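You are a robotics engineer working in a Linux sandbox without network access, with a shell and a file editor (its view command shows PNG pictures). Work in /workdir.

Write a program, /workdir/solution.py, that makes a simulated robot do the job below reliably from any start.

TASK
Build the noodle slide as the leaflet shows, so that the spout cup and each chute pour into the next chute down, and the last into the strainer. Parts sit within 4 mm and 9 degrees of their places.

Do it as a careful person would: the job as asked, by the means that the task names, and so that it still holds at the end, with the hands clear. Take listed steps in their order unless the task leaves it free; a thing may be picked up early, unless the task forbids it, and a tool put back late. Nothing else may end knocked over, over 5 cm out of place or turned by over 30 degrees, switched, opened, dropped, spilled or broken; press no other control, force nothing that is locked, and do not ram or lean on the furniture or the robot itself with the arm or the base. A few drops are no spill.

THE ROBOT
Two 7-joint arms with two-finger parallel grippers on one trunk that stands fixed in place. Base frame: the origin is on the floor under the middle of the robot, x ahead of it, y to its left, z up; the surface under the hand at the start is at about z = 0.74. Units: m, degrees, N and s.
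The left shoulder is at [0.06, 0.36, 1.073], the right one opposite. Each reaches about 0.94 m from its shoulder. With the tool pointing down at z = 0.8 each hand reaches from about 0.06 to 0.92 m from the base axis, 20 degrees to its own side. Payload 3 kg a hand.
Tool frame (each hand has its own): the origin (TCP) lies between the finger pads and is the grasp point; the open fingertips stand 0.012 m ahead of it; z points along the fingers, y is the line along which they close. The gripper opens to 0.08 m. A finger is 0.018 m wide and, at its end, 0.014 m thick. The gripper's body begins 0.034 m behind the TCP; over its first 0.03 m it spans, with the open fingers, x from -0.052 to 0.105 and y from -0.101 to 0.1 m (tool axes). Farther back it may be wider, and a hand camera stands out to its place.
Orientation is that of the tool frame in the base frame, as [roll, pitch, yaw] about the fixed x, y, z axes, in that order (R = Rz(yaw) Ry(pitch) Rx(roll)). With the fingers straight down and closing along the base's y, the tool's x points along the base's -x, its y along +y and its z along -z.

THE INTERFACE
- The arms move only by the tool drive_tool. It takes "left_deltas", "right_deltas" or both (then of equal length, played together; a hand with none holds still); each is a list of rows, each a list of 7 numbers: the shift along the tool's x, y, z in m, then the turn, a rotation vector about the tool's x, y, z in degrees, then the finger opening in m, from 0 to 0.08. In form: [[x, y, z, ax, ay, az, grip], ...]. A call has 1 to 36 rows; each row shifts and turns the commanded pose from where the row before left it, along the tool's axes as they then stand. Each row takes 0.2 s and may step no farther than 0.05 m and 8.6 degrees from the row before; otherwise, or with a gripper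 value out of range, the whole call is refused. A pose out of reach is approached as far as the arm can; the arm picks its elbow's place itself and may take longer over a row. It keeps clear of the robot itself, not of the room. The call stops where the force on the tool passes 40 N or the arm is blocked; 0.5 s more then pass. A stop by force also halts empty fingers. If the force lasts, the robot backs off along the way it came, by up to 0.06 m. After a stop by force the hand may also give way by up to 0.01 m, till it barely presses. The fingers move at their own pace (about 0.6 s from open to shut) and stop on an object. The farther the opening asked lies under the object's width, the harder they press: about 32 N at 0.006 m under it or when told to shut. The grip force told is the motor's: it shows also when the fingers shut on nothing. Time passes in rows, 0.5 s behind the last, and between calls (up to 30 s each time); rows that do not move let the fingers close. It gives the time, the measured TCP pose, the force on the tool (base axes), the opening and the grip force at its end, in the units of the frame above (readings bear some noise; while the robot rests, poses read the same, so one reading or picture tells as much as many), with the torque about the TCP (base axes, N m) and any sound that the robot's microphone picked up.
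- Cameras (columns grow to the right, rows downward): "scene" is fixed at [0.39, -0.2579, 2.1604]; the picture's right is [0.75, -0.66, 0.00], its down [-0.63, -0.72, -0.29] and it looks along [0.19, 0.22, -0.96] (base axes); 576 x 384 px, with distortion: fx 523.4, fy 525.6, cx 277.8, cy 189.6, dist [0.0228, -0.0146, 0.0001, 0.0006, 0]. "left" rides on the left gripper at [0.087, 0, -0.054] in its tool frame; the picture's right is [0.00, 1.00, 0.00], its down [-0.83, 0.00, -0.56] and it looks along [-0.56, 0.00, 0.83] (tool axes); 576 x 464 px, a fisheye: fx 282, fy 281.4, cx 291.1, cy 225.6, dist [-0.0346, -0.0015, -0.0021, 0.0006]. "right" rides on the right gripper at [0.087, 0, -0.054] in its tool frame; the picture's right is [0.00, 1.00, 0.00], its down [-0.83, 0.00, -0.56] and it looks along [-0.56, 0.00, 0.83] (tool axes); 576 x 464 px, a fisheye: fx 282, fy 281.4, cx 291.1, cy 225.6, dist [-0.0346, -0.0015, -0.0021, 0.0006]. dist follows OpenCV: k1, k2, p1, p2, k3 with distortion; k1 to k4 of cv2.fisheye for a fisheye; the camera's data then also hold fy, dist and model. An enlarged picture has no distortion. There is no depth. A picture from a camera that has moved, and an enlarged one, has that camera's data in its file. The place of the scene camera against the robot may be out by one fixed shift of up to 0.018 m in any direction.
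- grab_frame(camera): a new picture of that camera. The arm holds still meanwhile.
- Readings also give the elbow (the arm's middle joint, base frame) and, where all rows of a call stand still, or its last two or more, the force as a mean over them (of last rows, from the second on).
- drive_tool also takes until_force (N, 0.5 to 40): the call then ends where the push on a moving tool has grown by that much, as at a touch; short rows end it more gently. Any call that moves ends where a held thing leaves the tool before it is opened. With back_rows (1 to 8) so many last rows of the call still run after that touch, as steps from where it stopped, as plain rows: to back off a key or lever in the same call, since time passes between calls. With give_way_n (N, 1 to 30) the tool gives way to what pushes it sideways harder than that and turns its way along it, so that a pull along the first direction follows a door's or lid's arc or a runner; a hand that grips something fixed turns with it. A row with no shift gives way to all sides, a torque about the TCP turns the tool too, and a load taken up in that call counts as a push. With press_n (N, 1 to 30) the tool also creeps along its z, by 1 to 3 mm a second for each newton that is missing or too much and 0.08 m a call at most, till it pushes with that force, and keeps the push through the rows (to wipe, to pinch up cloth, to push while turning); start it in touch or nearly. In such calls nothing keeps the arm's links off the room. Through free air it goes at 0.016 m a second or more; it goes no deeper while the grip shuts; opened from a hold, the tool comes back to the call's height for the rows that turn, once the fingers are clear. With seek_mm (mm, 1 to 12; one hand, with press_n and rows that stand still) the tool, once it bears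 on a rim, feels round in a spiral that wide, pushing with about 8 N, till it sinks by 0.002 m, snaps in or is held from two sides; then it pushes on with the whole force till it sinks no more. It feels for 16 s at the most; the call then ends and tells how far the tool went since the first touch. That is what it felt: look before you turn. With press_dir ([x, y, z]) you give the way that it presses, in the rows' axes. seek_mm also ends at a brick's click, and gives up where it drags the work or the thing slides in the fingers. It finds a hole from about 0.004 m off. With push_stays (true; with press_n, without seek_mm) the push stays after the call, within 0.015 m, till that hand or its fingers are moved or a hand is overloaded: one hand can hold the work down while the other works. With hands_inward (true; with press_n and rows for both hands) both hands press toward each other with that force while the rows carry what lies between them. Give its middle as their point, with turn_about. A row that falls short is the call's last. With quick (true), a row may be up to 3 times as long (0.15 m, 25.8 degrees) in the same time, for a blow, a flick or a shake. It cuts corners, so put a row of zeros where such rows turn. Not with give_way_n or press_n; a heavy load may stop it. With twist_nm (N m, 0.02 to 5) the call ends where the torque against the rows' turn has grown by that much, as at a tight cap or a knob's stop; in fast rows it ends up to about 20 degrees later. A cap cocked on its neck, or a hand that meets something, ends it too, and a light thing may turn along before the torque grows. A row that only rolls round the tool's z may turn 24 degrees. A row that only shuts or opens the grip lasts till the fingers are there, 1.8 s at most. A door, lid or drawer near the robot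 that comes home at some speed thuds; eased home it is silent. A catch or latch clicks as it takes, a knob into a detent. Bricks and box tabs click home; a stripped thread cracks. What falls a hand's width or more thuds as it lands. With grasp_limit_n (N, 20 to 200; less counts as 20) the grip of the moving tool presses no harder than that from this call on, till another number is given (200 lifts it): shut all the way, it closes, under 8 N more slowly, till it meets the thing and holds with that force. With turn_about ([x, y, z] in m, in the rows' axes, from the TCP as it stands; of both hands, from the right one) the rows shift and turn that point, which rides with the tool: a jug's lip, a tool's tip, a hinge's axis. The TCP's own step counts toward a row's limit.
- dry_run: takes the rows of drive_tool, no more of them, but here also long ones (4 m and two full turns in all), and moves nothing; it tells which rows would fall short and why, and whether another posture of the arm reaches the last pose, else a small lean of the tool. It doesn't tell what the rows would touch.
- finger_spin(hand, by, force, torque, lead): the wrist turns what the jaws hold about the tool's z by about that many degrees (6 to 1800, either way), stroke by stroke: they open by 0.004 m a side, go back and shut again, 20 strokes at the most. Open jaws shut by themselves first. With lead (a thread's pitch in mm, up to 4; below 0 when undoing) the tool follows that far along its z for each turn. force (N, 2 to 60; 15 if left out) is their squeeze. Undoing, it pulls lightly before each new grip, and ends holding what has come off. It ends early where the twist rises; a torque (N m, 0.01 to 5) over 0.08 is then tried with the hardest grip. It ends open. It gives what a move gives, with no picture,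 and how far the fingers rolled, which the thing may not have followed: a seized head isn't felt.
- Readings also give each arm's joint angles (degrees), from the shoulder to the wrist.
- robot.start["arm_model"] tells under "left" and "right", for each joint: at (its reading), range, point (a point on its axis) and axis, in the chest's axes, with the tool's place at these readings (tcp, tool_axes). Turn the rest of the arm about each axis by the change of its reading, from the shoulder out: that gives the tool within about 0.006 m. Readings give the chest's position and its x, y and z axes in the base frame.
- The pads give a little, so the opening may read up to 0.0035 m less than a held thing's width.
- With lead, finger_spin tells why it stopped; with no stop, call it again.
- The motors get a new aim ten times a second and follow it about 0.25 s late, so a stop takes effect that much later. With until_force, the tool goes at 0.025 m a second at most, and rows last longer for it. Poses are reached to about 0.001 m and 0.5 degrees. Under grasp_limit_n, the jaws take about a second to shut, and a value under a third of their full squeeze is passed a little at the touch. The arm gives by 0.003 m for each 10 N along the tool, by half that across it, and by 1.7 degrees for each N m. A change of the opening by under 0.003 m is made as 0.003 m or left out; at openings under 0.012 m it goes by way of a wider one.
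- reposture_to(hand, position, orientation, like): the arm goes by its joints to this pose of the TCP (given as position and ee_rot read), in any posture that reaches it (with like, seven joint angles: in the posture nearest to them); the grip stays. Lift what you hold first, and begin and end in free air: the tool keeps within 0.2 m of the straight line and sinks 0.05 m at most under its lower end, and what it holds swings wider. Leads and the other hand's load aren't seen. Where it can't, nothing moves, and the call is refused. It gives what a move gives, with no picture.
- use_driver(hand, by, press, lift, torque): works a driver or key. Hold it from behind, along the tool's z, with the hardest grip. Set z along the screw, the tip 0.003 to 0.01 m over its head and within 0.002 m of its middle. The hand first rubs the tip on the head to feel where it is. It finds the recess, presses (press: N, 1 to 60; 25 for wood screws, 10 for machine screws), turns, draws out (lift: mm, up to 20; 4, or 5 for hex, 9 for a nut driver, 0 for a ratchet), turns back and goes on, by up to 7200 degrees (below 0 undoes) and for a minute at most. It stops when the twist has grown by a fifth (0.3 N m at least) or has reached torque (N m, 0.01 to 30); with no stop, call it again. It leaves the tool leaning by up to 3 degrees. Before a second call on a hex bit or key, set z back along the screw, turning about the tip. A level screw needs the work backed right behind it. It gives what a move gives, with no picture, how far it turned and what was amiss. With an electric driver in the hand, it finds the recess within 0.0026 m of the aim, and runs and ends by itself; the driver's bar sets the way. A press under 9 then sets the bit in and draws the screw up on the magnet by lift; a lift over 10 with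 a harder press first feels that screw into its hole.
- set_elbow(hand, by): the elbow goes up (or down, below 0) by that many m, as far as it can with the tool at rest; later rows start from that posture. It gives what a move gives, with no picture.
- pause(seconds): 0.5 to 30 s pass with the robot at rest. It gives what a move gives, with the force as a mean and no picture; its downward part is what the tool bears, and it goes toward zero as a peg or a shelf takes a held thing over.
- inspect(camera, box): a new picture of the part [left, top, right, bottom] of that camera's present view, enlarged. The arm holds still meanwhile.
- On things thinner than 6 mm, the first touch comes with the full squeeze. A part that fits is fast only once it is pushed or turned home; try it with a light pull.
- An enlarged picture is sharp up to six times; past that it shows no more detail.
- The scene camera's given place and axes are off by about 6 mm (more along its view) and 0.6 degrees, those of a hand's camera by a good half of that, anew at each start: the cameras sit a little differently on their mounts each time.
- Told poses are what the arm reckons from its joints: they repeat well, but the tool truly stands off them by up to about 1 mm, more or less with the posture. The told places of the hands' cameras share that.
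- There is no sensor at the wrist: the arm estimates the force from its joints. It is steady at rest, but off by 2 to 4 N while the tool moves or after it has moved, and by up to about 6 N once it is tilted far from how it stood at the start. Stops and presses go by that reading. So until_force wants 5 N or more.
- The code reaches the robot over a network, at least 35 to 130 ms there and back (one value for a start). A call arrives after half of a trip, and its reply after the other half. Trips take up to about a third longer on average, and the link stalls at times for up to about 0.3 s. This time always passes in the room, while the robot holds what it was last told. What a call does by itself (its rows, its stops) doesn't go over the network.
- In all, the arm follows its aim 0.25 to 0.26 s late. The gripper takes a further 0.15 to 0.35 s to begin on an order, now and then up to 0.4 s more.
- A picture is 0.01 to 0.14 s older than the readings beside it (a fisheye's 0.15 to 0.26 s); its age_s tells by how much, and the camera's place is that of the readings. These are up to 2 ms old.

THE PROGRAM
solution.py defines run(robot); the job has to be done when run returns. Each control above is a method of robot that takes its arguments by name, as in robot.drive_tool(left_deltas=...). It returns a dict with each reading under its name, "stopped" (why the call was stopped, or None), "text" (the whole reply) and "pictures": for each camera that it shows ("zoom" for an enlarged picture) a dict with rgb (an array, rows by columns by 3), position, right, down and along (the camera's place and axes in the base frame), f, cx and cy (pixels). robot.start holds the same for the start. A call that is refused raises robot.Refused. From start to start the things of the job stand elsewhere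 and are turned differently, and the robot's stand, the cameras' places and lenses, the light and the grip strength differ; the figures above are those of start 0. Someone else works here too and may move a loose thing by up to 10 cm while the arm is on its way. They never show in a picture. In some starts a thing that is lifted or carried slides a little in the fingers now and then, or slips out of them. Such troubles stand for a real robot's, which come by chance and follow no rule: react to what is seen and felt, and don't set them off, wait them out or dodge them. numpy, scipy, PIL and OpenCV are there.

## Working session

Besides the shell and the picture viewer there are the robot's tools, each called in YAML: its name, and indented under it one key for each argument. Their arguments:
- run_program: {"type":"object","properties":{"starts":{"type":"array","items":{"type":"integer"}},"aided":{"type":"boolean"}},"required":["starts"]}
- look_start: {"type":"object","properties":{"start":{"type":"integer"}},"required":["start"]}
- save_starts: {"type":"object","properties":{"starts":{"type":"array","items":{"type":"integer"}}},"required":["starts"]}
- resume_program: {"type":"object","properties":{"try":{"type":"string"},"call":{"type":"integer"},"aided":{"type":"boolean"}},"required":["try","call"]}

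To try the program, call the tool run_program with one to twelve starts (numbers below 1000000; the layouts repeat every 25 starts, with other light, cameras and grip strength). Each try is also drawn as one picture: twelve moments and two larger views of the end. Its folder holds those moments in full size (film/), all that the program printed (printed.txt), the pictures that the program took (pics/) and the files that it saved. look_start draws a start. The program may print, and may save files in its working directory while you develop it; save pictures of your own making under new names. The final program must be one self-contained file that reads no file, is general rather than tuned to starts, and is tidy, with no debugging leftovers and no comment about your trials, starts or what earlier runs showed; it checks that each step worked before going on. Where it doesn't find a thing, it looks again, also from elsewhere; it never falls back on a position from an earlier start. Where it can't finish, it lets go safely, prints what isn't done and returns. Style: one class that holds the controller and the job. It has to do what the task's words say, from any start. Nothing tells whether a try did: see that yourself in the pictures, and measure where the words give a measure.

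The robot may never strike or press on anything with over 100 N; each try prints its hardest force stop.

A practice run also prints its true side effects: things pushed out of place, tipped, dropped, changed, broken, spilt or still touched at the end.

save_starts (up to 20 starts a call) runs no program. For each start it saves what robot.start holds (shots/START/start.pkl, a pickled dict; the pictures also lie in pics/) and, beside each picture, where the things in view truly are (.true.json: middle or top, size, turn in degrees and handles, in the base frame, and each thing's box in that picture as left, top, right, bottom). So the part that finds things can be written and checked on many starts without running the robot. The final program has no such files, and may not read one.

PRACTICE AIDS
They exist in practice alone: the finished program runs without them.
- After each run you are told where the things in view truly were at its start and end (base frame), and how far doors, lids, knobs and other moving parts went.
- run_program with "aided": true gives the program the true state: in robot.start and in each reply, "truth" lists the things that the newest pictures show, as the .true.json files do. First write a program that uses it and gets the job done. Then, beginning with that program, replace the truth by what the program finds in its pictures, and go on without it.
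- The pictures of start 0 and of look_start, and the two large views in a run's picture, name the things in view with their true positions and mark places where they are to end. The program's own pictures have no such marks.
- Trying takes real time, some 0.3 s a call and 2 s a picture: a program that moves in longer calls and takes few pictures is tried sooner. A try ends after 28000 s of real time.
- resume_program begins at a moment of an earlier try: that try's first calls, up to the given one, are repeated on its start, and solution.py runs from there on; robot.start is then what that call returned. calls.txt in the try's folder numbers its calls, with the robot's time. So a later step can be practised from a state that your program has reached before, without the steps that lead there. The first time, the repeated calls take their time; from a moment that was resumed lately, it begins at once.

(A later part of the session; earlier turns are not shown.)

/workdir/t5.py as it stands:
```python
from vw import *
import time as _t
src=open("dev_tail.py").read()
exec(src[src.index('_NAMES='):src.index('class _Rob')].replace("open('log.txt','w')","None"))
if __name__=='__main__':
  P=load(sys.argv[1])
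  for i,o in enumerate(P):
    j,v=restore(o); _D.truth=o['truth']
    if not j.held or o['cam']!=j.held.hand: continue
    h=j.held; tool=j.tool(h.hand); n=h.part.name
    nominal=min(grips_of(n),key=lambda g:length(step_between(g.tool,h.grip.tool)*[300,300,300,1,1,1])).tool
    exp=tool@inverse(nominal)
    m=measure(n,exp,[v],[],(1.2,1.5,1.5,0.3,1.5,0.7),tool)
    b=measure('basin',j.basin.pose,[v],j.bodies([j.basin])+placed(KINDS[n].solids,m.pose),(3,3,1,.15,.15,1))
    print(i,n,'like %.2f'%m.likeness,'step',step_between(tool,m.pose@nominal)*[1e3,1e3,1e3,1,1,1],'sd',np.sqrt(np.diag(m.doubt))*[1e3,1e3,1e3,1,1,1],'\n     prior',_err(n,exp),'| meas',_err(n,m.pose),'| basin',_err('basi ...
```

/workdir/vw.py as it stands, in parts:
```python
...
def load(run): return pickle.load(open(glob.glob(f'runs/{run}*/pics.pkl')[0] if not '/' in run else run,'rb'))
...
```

run_program:
  starts: [11,22,110,105,113,116,119,123]
  aided: true

```text
start 11: the program ran to its end; ended at 519 s after 238 calls; force stops 0; side effects: none; picture: runs/024_start11/film.png
truly, at the start (base frame, m): noodle basin middle [0.785, -0.08, 0.756], turned -90.0 degrees; shortest pillar middle [0.798, 0.36, 0.769], turned -3.0 degrees; short pillar middle [0.742, 0.363, 0.793], turned -3.0 degrees; tall pillar middle [0.686, 0.366, 0.818], turned -3.0 degrees; tallest pillar middle [0.63, 0.37, 0.836], turned -3.0 degrees; bamboo chute middle [0.665, 0.147, 0.77], turned -5.0 degrees; bamboo chute middle [0.704, 0.22, 0.77], turned -3.0 degrees; bamboo chute middle [0.708, 0.296, 0.77], turned -3.0 degrees; spout cup middle [0.932, -0.296, 0.771], turned 64.0 degrees; spout cup lid middle [0.74, -0.425, 0.756], turned 180.0 degrees; water pump middle [0.923, -0.463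, 0.768], turned 128.0 degrees; noodle strainer middle [0.761, -0.313, 0.764], turned 35.0 degrees; relish dish middle [0.652, -0.356, 0.757], turned 52.0 degrees; relish dish middle [0.636, -0.453, 0.757], turned -117.0 degrees; cream tray middle [0.707, 0.25, 0.747], turned -3.0 degrees; blue tray middle [0.745, -0.37, 0.747], turned -90.0 degrees
truly, at the end (base frame, m): noodle basin middle [0.68, -0.081, 0.756], turned -90.0 degrees; shortest pillar middle [0.605, -0.119, 0.777], turned -90.0 degrees; short pillar middle [0.687, -0.171, 0.801], turned -180.0 degrees; tall pillar middle [0.745, -0.086, 0.826], turned -179.0 degrees; tallest pillar middle [0.746, 0.024, 0.844], turned 180.0 degrees; bamboo chute middle [0.689, -0.171, 0.862], turned -179.0 degrees; bamboo chute middle [0.605, -0.12, 0.813], turned 90.0 degrees; bamboo chute middle [0.746, -0.084, 0.911], turned -90.0 degrees; spout cup middle [0.745, 0.011, 0.953], turned -90.0 degrees; spout cup lid middle [0.745, 0.024, 0.989], turned -42.0 degrees; water pump middle [0.684, 0.029, 0.779], turned 179.0 degrees; noodle strainer middle [0.615, -0.024, 0.766], turned -60.0 degrees; relish dish middle [0.692, -0.043, 0.777], turned -34.0 degrees; relish dish middle [0.676, -0.108, 0.777], turned -171.0 degrees
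The noodle slide is built.
VERDICT ok

start 22: the program ran to its end; ended at 918 s after 382 calls; force stops 0; side effects: pressed on wally- with the arm or base; picture: runs/024_start22/film.png
truly, at the start (base frame, m): noodle basin middle [0.757, -0.119, 0.756], turned -91.0 degrees; shortest pillar middle [0.732, 0.322, 0.769], turned 1.0 degrees; short pillar middle [0.676, 0.321, 0.793], turned 1.0 degrees; tall pillar middle [0.62, 0.32, 0.818], turned 1.0 degrees; tallest pillar middle [0.564, 0.318, 0.836], turned 1.0 degrees; bamboo chute middle [0.652, 0.099, 0.77], turned 1.0 degrees; bamboo chute middle [0.65, 0.175, 0.77], turned 1.0 degrees; bamboo chute middle [0.67, 0.24, 0.77], turned -179.0 degrees; spout cup middle [0.817, -0.349, 0.775], turned -41.0 degrees; spout cup lid middle [0.698, -0.443, 0.756], turned -93.0 degrees; water pump middle [0.819, -0.453, 0.771], turned 19.0 degrees; noodle strainer middle [0.71, -0.372, 0.764], turned 176.0 degrees; relish dish middle [0.619, -0.32, 0.757], turned 121.0 degrees; relish dish middle [0.582, -0.485, 0.757], turned -76.0 degrees; blue tray middle [0.712, -0.417, 0.747], turned -94.0 degrees; cream tray middle [0.651, 0.205, 0.747], turned 1.0 degrees
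truly, at the end (base frame, m): noodle basin middle [0.633, -0.118, 0.756], turned -91.0 degrees; shortest pillar middle [0.558, -0.155, 0.777], turned 0.0 degrees; short pillar middle [0.64, -0.208, 0.802], turned 89.0 degrees; tall pillar middle [0.62, 0.32, 0.818], turned 1.0 degrees; tallest pillar middle [0.564, 0.318, 0.836], turned 1.0 degrees; bamboo chute middle [0.557, -0.157, 0.813], turned 90.0 degrees; bamboo chute middle [0.65, 0.175, 0.77], turned 1.0 degrees; bamboo chute middle [0.802, -0.488, 0.767], turned -50.0 degrees; spout cup middle [0.817, -0.349, 0.775], turned -41.0 degrees; spout cup lid middle [0.698, -0.443, 0.756], turned -93.0 degrees; water pump middle [0.638, -0.008, 0.78], turned -1.0 degrees; noodle strainer middle [0.571, -0.059, 0.766], turned -17.0 degrees; relish dish middle [0.629, -0.143, 0.777], turned 48.0 degrees; relish dish middle [0.645, -0.08, 0.777], turned -93.0 degrees
Trouble: the left hand was stopped: stopped in row 6 (left hand): the arm was blocked; the commanded pose is now the measured one.
Trouble: the chute slipped out of the fingers.
Trouble: the chute didn't sink into its place.
Trouble: the left hand was stopped: stopped in row 6 (left hand): the arm was blocked; the commanded pose is now the measured one.
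Trouble: the left hand was stopped: stopped in row 5 (left hand): the arm was blocked; the commanded pose is now the measured one.
Trouble: the left hand was stopped: stopped in row 6 (left hand): the arm was blocked (forearm on something outside); the commanded pose is now the measured one.
Trouble: the basin isn't to be seen.
Trouble: the left hand was stopped: stopped in row 5 (left hand): the arm was blocked; the commanded pose is now the measured one.
Trouble: the left hand was stopped: stopped in row 4 (left hand): the arm was blocked (forearm on something outside); the commanded pose is now the measured one.
Trouble: the left hand was stopped: stopped in row 4 (left hand): the arm was blocked (forearm on something outside); the commanded pose is now the measured one.
Trouble: the left hand was stopped: stopped in row 4 (left hand): the arm was blocked (forearm on something outside); the commanded pose is now the measured one.
Trouble: the left hand was stopped: stopped in row 4 (left hand): the arm was blocked (forearm on something outside); the commanded pose is now the measured one.
Trouble: the left hand was stopped: stopped in row 5 (left hand): the arm was blocked; the commanded pose is now the measured one.
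Trouble: the basin isn't to be seen.
Trouble: the basin isn't to be seen.
Trouble: the basin isn't to be seen.
Trouble: the left hand was stopped: stopped in row 7 (left hand): the arm was blocked (forearm on something outside); the commanded pose is now the measured one.
Trouble: the left hand was stopped: stopped in row 7 (left hand): the arm was blocked; the commanded pose is now the measured one.
Trouble: the left hand was stopped: stopped in row 7 (left hand): the arm was blocked; the commanded pose is now the measured one.
Trouble: the left hand was stopped: stopped in row 2 (left hand): the arm was blocked; the commanded pose is now the measured one.
Not done: chute, tall pillar, chute, tallest pillar, spout cup, lid
VERDICT ['chute 109mm -89/0', 'tall pillar 451mm 2/0', 'chute 139mm -167/29']

start 110: the program ran to its end; ended at 558 s after 240 calls; force stops 0; side effects: none; picture: runs/024_start110/film.png
truly, at the start (base frame, m): noodle basin middle [0.796, -0.132, 0.756], turned 178.0 degrees; shortest pillar middle [0.789, 0.33, 0.769], turned 1.0 degrees; short pillar middle [0.733, 0.329, 0.793], turned 1.0 degrees; tall pillar middle [0.677, 0.328, 0.818], turned 1.0 degrees; tallest pillar middle [0.621, 0.328, 0.836], turned 1.0 degrees; bamboo chute middle [0.706, 0.108, 0.77], turned 1.0 degrees; bamboo chute middle [0.705, 0.184, 0.77], turned 1.0 degrees; bamboo chute middle [0.704, 0.26, 0.77], turned 1.0 degrees; spout cup middle [0.85, -0.424, 0.775], turned 142.0 degrees; spout cup lid middle [0.728, -0.463, 0.756], turned 164.0 degrees; water pump middle [0.934, -0.513, 0.768], turned -4.0 degrees; noodle strainer middle [0.729, -0.368, 0.764], turned -101.0 degrees; relish dish middle [0.618, -0.395, 0.757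], turned -170.0 degrees; relish dish middle [0.657, -0.476, 0.757], turned 76.0 degrees; blue tray middle [0.748, -0.412, 0.747], turned -106.0 degrees; cream tray middle [0.706, 0.214, 0.747], turned 1.0 degrees
truly, at the end (base frame, m): noodle basin middle [0.715, -0.093, 0.756], turned 178.0 degrees; shortest pillar middle [0.68, -0.017, 0.777], turned 178.0 degrees; short pillar middle [0.625, -0.098, 0.801], turned 178.0 degrees; tall pillar middle [0.707, -0.158, 0.826], turned 178.0 degrees; tallest pillar middle [0.644, -0.428, 0.836], turned 111.0 degrees; bamboo chute middle [0.679, -0.017, 0.813], turned -2.0 degrees; bamboo chute middle [0.625, -0.1, 0.862], turned 89.0 degrees; bamboo chute middle [0.709, -0.158, 0.911], turned 178.0 degrees; spout cup middle [0.85, -0.424, 0.775], turned 142.0 degrees; spout cup lid middle [0.728, -0.463, 0.756], turned 164.0 degrees; water pump middle [0.825, -0.101, 0.78], turned 88.0 degrees; noodle strainer middle [0.776, -0.031, 0.766], turned -102.0 degrees; relish dish middle [0.688, -0.088, 0.777], turned 94.0 degrees; relish dish middle [0.752, -0.106, 0.777], turned -23.0 degrees
Trouble: the way down has to be planned anew.
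Trouble: the way down has to be planned anew.
Trouble: the tallest pillar didn't sink into its place.
Trouble: the dish doesn't sit in its place.
Trouble: there is no way to bring the dish to its seat.
Trouble: there is no way to bring the dish to its seat.
Trouble: there is no way to bring the dish to its seat.
Trouble: there is no way to bring the dish to its seat.
Trouble: there is no way to bring the dish to its seat.
Trouble: there is no way to bring the dish to its seat.
Trouble: there is no way to bring the dish to its seat.
Trouble: there is no way to bring the dish to its seat.
Trouble: there is no way to bring the dish to its seat.
Trouble: there is no way to bring the dish to its seat.
Trouble: there is no way to bring the dish to its seat.
Trouble: there is no way to bring the dish to its seat.
Trouble: there is no way to bring the dish to its seat.
Trouble: there is no way to bring the dish to its seat.
Trouble: there is no way to bring the dish to its seat.
Trouble: there is no way to bring the dish to its seat.
Not done: dish, tallest pillar, spout cup, lid
VERDICT ['tallest pillar 317mm 23/0', 'spout cup 326mm -36/0', 'lid 391mm 0/0']

start 105: the program ran to its end; ended at 632 s after 287 calls; force stops 0; side effects: none; picture: runs/024_start105/film.png
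truly, at the start (base frame, m): noodle basin middle [0.737, -0.113, 0.756], turned -94.0 degrees; shortest pillar middle [0.741, 0.33, 0.769], turned 0.0 degrees; short pillar middle [0.685, 0.33, 0.793], turned 0.0 degrees; tall pillar middle [0.629, 0.33, 0.818], turned 0.0 degrees; tallest pillar middle [0.573, 0.33, 0.836], turned 0.0 degrees; bamboo chute middle [0.656, 0.109, 0.77], turned 0.0 degrees; bamboo chute middle [0.656, 0.185, 0.77], turned 0.0 degrees; bamboo chute middle [0.689, 0.273, 0.77], turned 5.0 degrees; spout cup middle [0.833, -0.367, 0.775], turned -33.0 degrees; spout cup lid middle [0.69, -0.475, 0.756], turned 180.0 degrees; water pump middle [0.774, -0.486, 0.771], turned -156.0 degrees; noodle strainer middle [0.72, -0.395, 0.764], turned -90.0 degrees; relish dish middle [0.633, -0.399, 0.757], turned -15.0 degrees; relish dish middle [0.595, -0.465, 0.757], turned 180.0 degrees; cream tray middle [0.657, 0.215, 0.747], turned 0.0 degrees; blue tray middle [0.695, -0.42, 0.747], turned -90.0 degrees
truly, at the end (base frame, m): noodle basin middle [0.652, -0.104, 0.756], turned -93.0 degrees; shortest pillar middle [0.575, -0.138, 0.777], turned -3.0 degrees; short pillar middle [0.654, -0.194, 0.801], turned 176.0 degrees; tall pillar middle [0.717, -0.113, 0.826], turned 177.0 degrees; tallest pillar middle [0.723, -0.003, 0.844], turned -94.0 degrees; bamboo chute middle [0.575, -0.139, 0.813], turned 87.0 degrees; bamboo chute middle [0.656, -0.194, 0.862], turned 177.0 degrees; bamboo chute middle [0.718, -0.112, 0.911], turned -93.0 degrees; spout cup middle [0.723, -0.016, 0.953], turned -94.0 degrees; spout cup lid middle [0.724, -0.003, 0.989], turned 64.0 degrees; water pump middle [0.662, 0.006, 0.779], turned -3.0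 degrees; noodle strainer middle [0.592, -0.043, 0.766], turned -93.0 degrees; relish dish middle [0.647, -0.13, 0.777], turned -53.0 degrees; relish dish middle [0.666, -0.067, 0.777], turned 178.0 degrees
Trouble: the pump didn't sink into its place.
Trouble: the left hand was stopped: stopped in row 5 (left hand): the arm was blocked (forearm on something outside); the commanded pose is now the measured one.
Trouble: the left hand was stopped: stopped in row 5 (left hand): the arm was blocked; the commanded pose is now the measured one.
Trouble: the left hand was stopped: stopped in row 5 (left hand): the arm was blocked; the commanded pose is now the measured one.
Trouble: the left hand was stopped: stopped in row 5 (left hand): the arm was blocked; the commanded pose is now the measured one.
Trouble: the left hand was stopped: stopped in row 5 (left hand): the arm was blocked; the commanded pose is now the measured one.
Trouble: the left hand was stopped: stopped in row 5 (left hand): the arm was blocked; the commanded pose is now the measured one.
Trouble: the left hand was stopped: stopped in row 5 (left hand): the arm was blocked; the commanded pose is now the measured one.
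Trouble: the left hand was stopped: stopped in row 5 (left hand): the arm was blocked; the commanded pose is now the measured one.
Trouble: the left hand was stopped: stopped in row 6 (left hand): the arm was blocked; the commanded pose is now the measured one.
Trouble: the left hand met something on its way down.
Trouble: the left hand met something on its way down.
The noodle slide is built.
VERDICT ok

start 113: the program ran to its end; ended at 504 s after 245 calls; force stops 0; side effects: none; picture: runs/024_start113/film.png
truly, at the start (base frame, m): noodle basin middle [0.743, -0.119, 0.756], turned -93.0 degrees; shortest pillar middle [0.722, 0.327, 0.769], turned 0.0 degrees; short pillar middle [0.666, 0.327, 0.793], turned 0.0 degrees; tall pillar middle [0.61, 0.327, 0.818], turned 0.0 degrees; tallest pillar middle [0.554, 0.327, 0.836], turned 0.0 degrees; bamboo chute middle [0.594, 0.121, 0.771], turned -178.0 degrees; bamboo chute middle [0.636, 0.182, 0.77], turned 0.0 degrees; bamboo chute middle [0.636, 0.258, 0.77], turned 0.0 degrees; spout cup middle [0.81, -0.366, 0.775], turned -165.0 degrees; spout cup lid middle [0.662, -0.49, 0.756], turned -69.0 degrees; water pump middle [0.887, -0.514, 0.768], turned -61.0 degrees; noodle strainer middle [0.69, -0.375, 0.764], turned -180.0 degrees; relish dish middle [0.586, -0.397, 0.757], turned 74.0 degrees; relish dish middle [0.609, -0.331, 0.757], turned -2.0 degrees; cream tray middle [0.637, 0.212, 0.747], turned 0.0 degrees; blue tray middle [0.695, -0.42, 0.747], turned -90.0 degrees
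truly, at the end (base frame, m): noodle basin middle [0.624, -0.1, 0.756], turned -93.0 degrees; shortest pillar middle [0.547, -0.133, 0.777], turned -3.0 degrees; short pillar middle [0.627, -0.19, 0.801], turned 86.0 degrees; tall pillar middle [0.69, -0.108, 0.826], turned 177.0 degrees; tallest pillar middle [0.696, 0.002, 0.844], turned -3.0 degrees; bamboo chute middle [0.547, -0.134, 0.813], turned 87.0 degrees; bamboo chute middle [0.628, -0.191, 0.862], turned 175.0 degrees; bamboo chute middle [0.69, -0.107, 0.911], turned -94.0 degrees; spout cup middle [0.696, -0.011, 0.953], turned -93.0 degrees; spout cup lid middle [0.697, 0.002, 0.989], turned -173.0 degrees; water pump middle [0.634, 0.01, 0.779], turned -93.0 degrees; noodle strainer middle [0.563, -0.038, 0.766], turned -2.0 degrees; relish dish middle [0.638, -0.063, 0.777], turned -23.0 degrees; relish dish middle [0.618, -0.126, 0.777], turned -14.0 degrees
Trouble: the chute didn't sink into its place.
The noodle slide is built.
VERDICT ok

start 116: the program ran to its end; ended at 417 s after 212 calls; force stops 0; side effects: none; picture: runs/024_start116/film.png
truly, at the start (base frame, m): noodle basin middle [0.757, 0.0, 0.756], turned -84.0 degrees; shortest pillar middle [0.726, 0.454, 0.769], turned 1.0 degrees; short pillar middle [0.67, 0.452, 0.793], turned 1.0 degrees; tall pillar middle [0.614, 0.451, 0.818], turned 1.0 degrees; tallest pillar middle [0.558, 0.449, 0.836], turned 1.0 degrees; bamboo chute middle [0.646, 0.231, 0.77], turned 1.0 degrees; bamboo chute middle [0.644, 0.307, 0.77], turned 1.0 degrees; bamboo chute middle [0.642, 0.383, 0.77], turned 1.0 degrees; spout cup middle [0.869, -0.271, 0.771], turned -55.0 degrees; spout cup lid middle [0.585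, -0.399, 0.756], turned 97.0 degrees; water pump middle [0.769, -0.38, 0.771], turned 114.0 degrees; noodle strainer middle [0.701, -0.243, 0.764], turned 59.0 degrees; relish dish middle [0.607, -0.243, 0.757], turned 20.0 degrees; relish dish middle [0.575, -0.311, 0.757], turned -93.0 degrees; cream tray middle [0.644, 0.337, 0.747], turned 1.0 degrees; blue tray middle [0.695, -0.32, 0.747], turned -90.0 degrees
truly, at the end (base frame, m): noodle basin middle [0.634, -0.02, 0.756], turned -84.0 degrees; shortest pillar middle [0.564, -0.066, 0.777], turned -84.0 degrees; short pillar middle [0.651, -0.109, 0.801], turned -174.0 degrees; tall pillar middle [0.701, -0.018, 0.826], turned -84.0 degrees; tallest pillar middle [0.689, 0.091, 0.844], turned 6.0 degrees; bamboo chute middle [0.564, -0.068, 0.813], turned 96.0 degrees; bamboo chute middle [0.653, -0.109, 0.862], turned -174.0 degrees; bamboo chute middle [0.701, -0.017, 0.911], turned -85.0 degrees; spout cup middle [0.691, 0.078, 0.953], turned -85.0 degrees; spout cup lid middle [0.69, 0.09, 0.989], turned -117.0 degrees; water pump middle [0.627, 0.089, 0.779], turned -177.0 degrees; noodle strainer middle [0.564, 0.031, 0.766], turned -13.0 degrees; relish dish middle [0.642, 0.019, 0.777], turned -77.0 degrees; relish dish middle [0.633, -0.046, 0.777], turned -87.0 degrees; cream tray middle [0.644, 0.337, 0.747], turned 1.0 degrees
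The noodle slide is built.
VERDICT ok

start 119: the program ran to its end; ended at 472 s after 225 calls; force stops 0; side effects: none; picture: runs/024_start119/film.png
truly, at the start (base frame, m): noodle basin middle [0.759, -0.057, 0.756], turned 172.0 degrees; shortest pillar middle [0.722, 0.415, 0.769], turned 0.0 degrees; short pillar middle [0.666, 0.415, 0.793], turned 0.0 degrees; tall pillar middle [0.61, 0.415, 0.818], turned 0.0 degrees; tallest pillar middle [0.554, 0.415, 0.836], turned 0.0 degrees; bamboo chute middle [0.637, 0.194, 0.77], turned 0.0 degrees; bamboo chute middle [0.637, 0.27, 0.77], turned 0.0 degrees; bamboo chute middle [0.671, 0.338, 0.77], turned -178.0 degrees; spout cup middle [0.805, -0.31, 0.775], turned 105.0 degrees; spout cup lid middle [0.73, -0.409, 0.756], turned -92.0 degrees; water pump middle [0.818, -0.403, 0.771], turned 61.0 degrees; noodle strainer middle [0.708, -0.308, 0.764], turned 77.0 degrees; relish dish middle [0.623, -0.29, 0.757], turned -71.0 degrees; relish dish middle [0.653, -0.394, 0.757], turned 113.0 degrees; cream tray middle [0.638, 0.3, 0.747], turned 0.0 degrees; blue tray middle [0.695, -0.331, 0.747], turned -91.0 degrees
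truly, at the end (base frame, m): noodle basin middle [0.668, -0.039, 0.756], turned 172.0 degrees; shortest pillar middle [0.642, 0.041, 0.777], turned -98.0 degrees; short pillar middle [0.578, -0.033, 0.801], turned -99.0 degrees; tall pillar middle [0.653, -0.103, 0.826], turned -99.0 degrees; tallest pillar middle [0.763, -0.12, 0.844], turned 172.0 degrees; bamboo chute middle [0.64, 0.041, 0.813], turned -8.0 degrees; bamboo chute middle [0.655, -0.103, 0.911], turned 172.0 degrees; bamboo chute middle [0.577, -0.035, 0.862], turned 81.0 degrees; spout cup middle [0.75, -0.118, 0.953], turned 171.0 degrees; spout cup lid middle [0.762, -0.119, 0.989], turned -72.0 degrees; water pump middle [0.776, -0.059, 0.779], turned 168.0 degrees; noodle strainer middle [0.735, 0.016, 0.766], turned 165.0 degrees; relish dish middle [0.644, -0.031, 0.777], turned 89.0 degrees; relish dish middle [0.704, -0.056, 0.777], turned -1.0 degrees; cream tray middle [0.638, 0.3, 0.747], turned 0.0 degrees
Trouble: the grip has to be planned anew.
Trouble: the spout cup isn't where it was.
The noodle slide is built.
VERDICT ok

start 123: the program ran to its end; ended at 428 s after 202 calls; force stops 0; side effects: none; picture: runs/024_start123/film.png
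truly, at the start (base frame, m): noodle basin middle [0.775, -0.056, 0.756], turned 166.0 degrees; shortest pillar middle [0.744, 0.392, 0.769], turned -4.0 degrees; short pillar middle [0.688, 0.396, 0.793], turned -4.0 degrees; tall pillar middle [0.632, 0.4, 0.818], turned -4.0 degrees; tallest pillar middle [0.576, 0.404, 0.836], turned -4.0 degrees; bamboo chute middle [0.642, 0.178, 0.77], turned -4.0 degrees; bamboo chute middle [0.647, 0.254, 0.77], turned -4.0 degrees; bamboo chute middle [0.653, 0.329, 0.77], turned -4.0 degrees; spout cup middle [0.861, -0.281, 0.771], turned -141.0 degrees; spout cup lid middle [0.713, -0.406, 0.756], turned 87.0 degrees; water pump middle [0.81, -0.414, 0.771], turned -33.0 degrees; noodle strainer middle [0.72, -0.306, 0.764], turned 45.0 degrees; relish dish middle [0.563, -0.302, 0.757], turned 148.0 degrees; relish dish middle [0.618, -0.435, 0.757], turned 168.0 degrees; cream tray middle [0.651, 0.283, 0.747], turned -4.0 degrees; blue tray middle [0.692, -0.365, 0.747], turned -89.0 degrees
truly, at the end (base frame, m): noodle basin middle [0.681, -0.035, 0.756], turned 166.0 degrees; short pillar middle [0.592, -0.021, 0.801], turned -104.0 degrees; tall pillar middle [0.66, -0.098, 0.826], turned -104.0 degrees; tallest pillar middle [0.767, -0.124, 0.844], turned -104.0 degrees; bamboo chute middle [0.661, 0.047, 0.813], turned -14.0 degrees; bamboo chute middle [0.591, -0.022, 0.862], turned 76.0 degrees; bamboo chute middle [0.662, -0.098, 0.911], turned 166.0 degrees; spout cup middle [0.754, -0.121, 0.953], turned 165.0 degrees; spout cup lid middle [0.766, -0.125, 0.989], turned 119.0 degrees; water pump middle [0.786, -0.065, 0.779], turned -15.0 degrees; noodle strainer middle [0.752, 0.012, 0.766],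 turned -39.0 degrees; relish dish middle [0.716, -0.055, 0.777], turned -19.0 degrees; relish dish middle [0.657, -0.025, 0.777], turned -23.0 degrees; cream tray middle [0.651, 0.283, 0.747], turned -4.0 degrees
The noodle slide is built.
VERDICT ok
```

```bash
cd /workdir && for r in 22 105; do echo == $r; grep -n "blocked\|!!\|set_elbow\|slipped" runs/024_start$r/log.txt | grep -v "RAISES.*blocked" | sed 's/; the commanded pose is now the measured one//; s/stopped in row/row/; s/(left hand): the arm was//' | cut -c1-170 | head -24; done; cat > t25.py <<'E'
from t5 import *
for r in ('024_start22','024_start105'):
    P=load(r); print(r)
    for i,o in enumerate(P):
        R=pickle.loads(o['state'])['reading']
        if R['left_elbow'][1]>0.41 or i in (0,3,4): print('   ',i,o['call'],R['left_elbow'],R['left_position'],R['left_joint angles'])
E
python3 t25.py | head -40
```

```text
== 22
28:  22   63.5   135    set_elbow {'hand': 'left', 'by': 0.1} None
32:  26   73.6   150    !!MOVED noodle basin [-123.    1.    0.] to [0.633, -0.118, 0.756] yaw -91.0 -91.0 tilt 0 foot 0.74 [('right', [0.3995, -0.3788, 1.1002]), ('left'
50:  44  110.5   198    !!SLID water pump [ 2.   1.9 -0.9] tilt 2 z 0.764
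77:  68  144.7   242   set_elbow {'hand': 'right', 'by': 0.1} None
81:  71  147.4   247    !!SLID noodle strainer [-1.3 -2.1 -0.5] tilt 1 z 0.746
88:  75  157.7   256   set_elbow {'hand': 'right', 'by': 0.1} None
94:  81  168.1   268   set_elbow {'hand': 'right', 'by': 0.1} None
132: 112  223.7   339   set_elbow {'hand': 'left', 'by': 0.1} None
163: 135  267.9   395   set_elbow {'hand': 'left', 'by': 0.1} None
171: 143  279.5   409    !!SLID bamboo chute [ 0.6 -0.  -2.7] tilt 3 z 0.741
176: 146  286.9   415   drive left 7 {} [ 439.8  348.  1097.3] F [0.4 0.5 0.1] w 0.0638 stop: row 6  blocked [] 
183: 154  305.1   430   !!MOVED bamboo chute [1. 1. 4.] to [0.593, 0.095, 0.774] yaw 161.0 158.0 tilt 30 foot 0.713 [('right', [0.5918, 0.0942, 0.8371]), ('left', [0.3998
185: 155  307.5   431  fetch RAISES RuntimeError('the chute slipped out of the fingers')
197: 169  348.7   475   !!SLID bamboo chute [-2.6 -0.7  0.1] tilt 28 z 0.858
219: 198  424.0   657    drive left 7 {} [ 418.   365.  1094.6] F [1.6 1.2 0.2] w 0.0638 stop: row 6  blocked [] 
229: 213  467.4   766   drive left 7 {} [ 474.4  320.6 1097.6] F [0.  0.6 2.5] w 0.0638 stop: row 5  blocked [] 
232: 216  476.5   786   drive left 7 {} [ 428.1  349.5 1070.2] F [-0.2  0.9 -1. ] w 0.0638 stop: row 6  blocked (forearm on something outside) [] 
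246: 233  519.0   899   set_elbow {'hand': 'right', 'by': 0.1} None
251: 240  542.6   960   drive left 7 {} [ 466.5  326.6 1097. ] F [ 1.6  0.7 -0.7] w 0.0638 stop: row 5  blocked [] 
260: 251  569.9  1035   drive left 7 {} [ 509.3  293.1 1095.9] F [2.3 1.  0.7] w 0.0638 stop: row 4  blocked (forearm on something outside) [] 
263: 254  576.7  1051   drive left 7 {} [ 491.7  306.  1096.7] F [2.1 1.5 0.3] w 0.0638 stop: row 4  blocked (forearm on something outside) [] 
267: 259  589.9  1085   drive left 7 {} [ 503.2  296.5 1098.2] F [ 0.4  1.2 -0.1] w 0.0638 stop: row 4  blocked (forearm on something outside) [] 
271: 264  602.0  1115   drive left 7 {} [ 491.8  306.8 1096.8] F [ 0.9 -0.3  1.7] w 0.0638 stop: row 4  blocked (forearm on something outside) [] 
272: 265  604.5  1120   !!SLID bamboo chute [ 2.4  0.2 -0.7] tilt 24 z 1.046
== 105
28:  22   66.4   129    set_elbow {'hand': 'left', 'by': 0.1} None
32:  26   75.1   142    !!MOVED noodle basin [-87.   1.   0.] to [0.65, -0.112, 0.756] yaw -94.0 -94.0 tilt 0 foot 0.74 [('right', [0.3998, -0.3791, 1.0989]), ('left', [0
42:  37  104.0   169   set_elbow {'hand': 'right', 'by': 0.1} None
48:  43  116.7   184   set_elbow {'hand': 'right', 'by': 0.1} None
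57:  51  125.1   195    !!MOVED noodle basin [2. 8. 0.] to [0.652, -0.104, 0.756] yaw -94.0 -93.0 tilt 0 foot 0.74 [('right', [0.6622, -0.0033, 0.8398]), ('left', [0.3993
74:  65  149.4   228   !!MOVED water pump [ 0.  1. -4.] to [0.662, 0.006, 0.78] yaw -4.0 -3.0 tilt 0 foot 0.752 [('right', [0.6619, 0.004, 0.8461]), ('left', [0.3994, 0.3
126: 107  223.6   318   !!SLID shortest pillar [0.7 0.9 2.8] tilt 0 z 0.797
173: 147  308.4   410   set_elbow {'hand': 'left', 'by': 0.1} None
180: 153  318.3   420   drive left 7 {} [ 478.8  318.4 1099.1] F [-0.4 -0.5  0.1] w 0.0637 stop: row 5  blocked (forearm on something outside) [] 
184: 156  325.3   426   drive left 7 {} [ 478.1  318.8 1097.3] F [-0.3 -0.9 -0.1] w 0.0637 stop: row 5  blocked [] 
188: 159  332.4   432   drive left 7 {} [ 478.3  319.7 1098.5] F [-1.  -2.1 -0.2] w 0.0637 stop: row 5  blocked [] 
192: 162  339.5   442   drive left 7 {} [ 477.8  319.7 1099. ] F [0.7 0.  0. ] w 0.0637 stop: row 5  blocked [] 
196: 165  347.4   452   drive left 7 {} [ 475.5  320.9 1098.6] F [ 0.  -1.5  0.1] w 0.0637 stop: row 5  blocked [] 
200: 168  354.9   461   drive left 7 {} [ 453.5  337.4 1098.3] F [ 0.8 -1.   1.3] w 0.0637 stop: row 5  blocked [] 
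204: 171  362.3   471   drive left 7 {} [ 454.4  337.3 1098.7] F [ 0.2 -1.6  0.1] w 0.0637 stop: row 5  blocked [] 
208: 174  370.5   482   drive left 7 {} [ 450.5  339.3 1098.6] F [ 1.1 -1.7  0.2] w 0.0637 stop: row 5  blocked [] 
212: 177  378.9   493   drive left 7 {} [ 416.5  367.6 1099.6] F [ 1.7 -1.4 -0.7] w 0.0637 stop: row 6  blocked [] 
216: 182  394.6   515   set_elbow {'hand': 'right', 'by': 0.1} None
250: 209  458.0   633   drive left 4 {'until_force': 7} [681.7 272.9 806.2] F [-0.1  0.1  0.1] w 0.0641 stop: row 4  blocked (hand on something outside) [] ('DJ', array([
257: 213  465.7   646   drive left 4 {'until_force': 7} [681.8 272.6 801.9] F [0.7 1.3 0.4] w 0.0641 stop: row 4  blocked (hand on something outside) [] ('DJ', array([ 20
318: 266  581.7   861   set_elbow {'hand': 'right', 'by': 0.1} None
024_start22
    0 4 [-0.076, 0.3861, 1.369] [0.3998, 0.3801, 1.0994] [6.0, -39.5, -8.2, 150.5, -5.6, 68.8, 1.7]
    3 10 [-0.076, 0.3861, 1.369] [0.3998, 0.38, 1.0994] [6.0, -39.5, -8.2, 150.5, -5.6, 68.8, 1.7]
    4 14 [0.1629, 0.359, 1.383] [0.6197, 0.3602, 1.0205] [5.9, 3.7, -7.0, 122.6, 5.6, 50.9, -54.3]
    35 151 [-0.0741, 0.4261, 1.363] [0.3999, 0.3803, 1.1] [16.8, -40.9, -17.4, 150.1, -12.1, 70.1, 7.6]
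    47 203 [-0.0751, 0.42, 1.364] [0.3994, 0.3799, 1.0994] [15.1, -40.7, -16.1, 150.3, -10.9, 69.7, 6.6]
    48 205 [-0.0751, 0.42, 1.364] [0.3995, 0.3798, 1.0994] [15.1, -40.7, -16.1, 150.3, -10.9, 69.7, 6.6]
    53 225 [-0.0751, 0.415, 1.365] [0.3998, 0.3796, 1.1008] [13.8, -40.5, -14.9, 150.1, -10.1, 69.7, 5.8]
    54 227 [-0.0751, 0.415, 1.365] [0.3999, 0.3796, 1.1007] [13.8, -40.4, -14.9, 150.1, -10.1, 69.7, 5.8]
    55 229 [-0.0751, 0.415, 1.365] [0.4002, 0.3799, 1.1004] [13.7, -40.4, -14.9, 150.1, -10.1, 69.6, 5.8]
    56 231 [-0.0751, 0.415, 1.365] [0.4002, 0.3798, 1.1004] [13.7, -40.4, -14.9, 150.1, -10.1, 69.6, 5.8]
    93 351 [-0.074, 0.4271, 1.3631] [0.4, 0.3806, 1.0993] [17.0, -40.9, -17.7, 150.2, -12.4, 70.0, 7.9]
    94 353 [-0.074, 0.4271, 1.3631] [0.4, 0.3806, 1.0993] [17.0, -40.9, -17.6, 150.2, -12.4, 70.0, 7.9]
    95 355 [-0.074, 0.4271, 1.3631] [0.3999, 0.3806, 1.0993] [17.0, -40.9, -17.6, 150.2, -12.4, 70.0, 7.9]
    96 357 [-0.074, 0.4271, 1.3631] [0.4, 0.3806, 1.0993] [17.0, -40.9, -17.6, 150.2, -12.3, 70.0, 7.9]
    97 359 [-0.074, 0.4271, 1.3631] [0.4001, 0.3804, 1.0993] [17.0, -40.9, -17.6, 150.2, -12.3, 69.9, 7.9]
    98 361 [-0.074, 0.4271, 1.3631] [0.3999, 0.3805, 1.0994] [17.0, -40.9, -17.6, 150.2, -12.3, 70.0, 7.9]
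    100 376 [-0.075, 0.4251, 1.3631] [0.3999, 0.3798, 1.0991] [16.3, -40.9, -17.1, 150.3, -11.6, 69.6, 7.3]
024_start105
    0 4 [-0.0758, 0.3719, 1.37] [0.3994, 0.3791, 1.1] [2.2, -39.3, -4.7, 150.5, -3.2, 68.7, -0.3]
    3 10 [-0.0758, 0.3719, 1.37] [0.3994, 0.3791, 1.1] [2.2, -39.3, -4.7, 150.5, -3.2, 68.7, -0.3]
    4 14 [0.1629, 0.3609, 1.3832] [0.6201, 0.3599, 1.0204] [1.7, 3.8, -2.7, 122.5, 5.0, 50.9, -53.9]
    9 31 [-0.076, 0.4141, 1.365] [0.3993, 0.3784, 1.1002] [13.5, -40.5, -14.4, 150.4, -9.9, 69.5, 6.0]
    10 33 [-0.076, 0.4141, 1.365] [0.3994, 0.3785, 1.1001] [13.5, -40.5, -14.4, 150.4, -9.9, 69.5, 6.0]
    11 35 [-0.076, 0.4141, 1.365] [0.3993, 0.3785, 1.1002] [13.5, -40.5, -14.4, 150.4, -9.9, 69.5, 6.0]
    12 38 [-0.076, 0.4141, 1.365] [0.3993, 0.3783, 1.1002] [13.5, -40.5, -14.4, 150.4, -9.9, 69.5, 6.0]
    13 44 [-0.076, 0.4141, 1.365] [0.3993, 0.3787, 1.1001] [13.4, -40.5, -14.4, 150.4, -9.9, 69.5, 6.0]
    14 53 [-0.0759, 0.4131, 1.3652] [0.3994, 0.3786, 1.1001] [13.4, -40.5, -14.4, 150.4, -9.9, 69.5, 5.9]
    15 55 [-0.0759, 0.4131, 1.3652] [0.3993, 0.3786, 1.1001] [13.4, -40.5, -14.4, 150.4, -9.9, 69.5, 5.9]
    16 57 [-0.0759, 0.4131, 1.3652] [0.3994, 0.3784, 1.1001] [13.4, -40.5, -14.3, 150.4, -9.9, 69.5, 5.9]
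    17 59 [-0.0759, 0.4131, 1.3652] [0.3995, 0.3786, 1.0999] [13.4, -40.5, -14.4, 150.4, -9.9, 69.4, 5.9]
    18 66 [-0.0759, 0.4131, 1.3652] [0.3994, 0.3788, 1.0999] [13.4, -40.5, -14.4, 150.4, -9.9, 69.4, 5.9]
    19 68 [-0.0759, 0.4131, 1.3652] [0.3993, 0.3789, 1.0999] [13.4, -40.5, -14.4, 150.4, -9.9, 69.5, 5.9]
    20 73 [-0.0759, 0.4131, 1.3652] [0.3993, 0.3787, 1.1] [13.4, -40.5, -14.3, 150.4, -9.8, 69.5, 5.9]
    21 77 [-0.0759, 0.4131, 1.3652] [0.3993, 0.3786, 1.1] [13.4, -40.5, -14.3, 150.4, -9.8, 69.5, 5.9]
    22 79 [-0.0759, 0.4131, 1.3652] [0.3993, 0.3788, 1.0999] [13.3, -40.5, -14.3, 150.4, -9.8, 69.4, 5.9]
    23 84 [-0.0759, 0.4131, 1.3652] [0.3993, 0.3786, 1.1] [13.3, -40.5, -14.3, 150.4, -9.8, 69.5, 5.9]
    24 88 [-0.0759, 0.4131, 1.3652] [0.3993, 0.3785, 1.1] [13.4, -40.5, -14.3, 150.4, -9.8, 69.5, 5.9]
    25 90 [-0.0759, 0.4131, 1.3652] [0.3993, 0.3786, 1.1] [13.3, -40.5, -14.3, 150.4, -9.8, 69.5, 5.9]
    26 95 [-0.0759, 0.4131, 1.3652] [0.3993, 0.3786, 1.1] [13.3, -40.5, -14.3, 150.4, -9.8, 69.5, 5.9]
```

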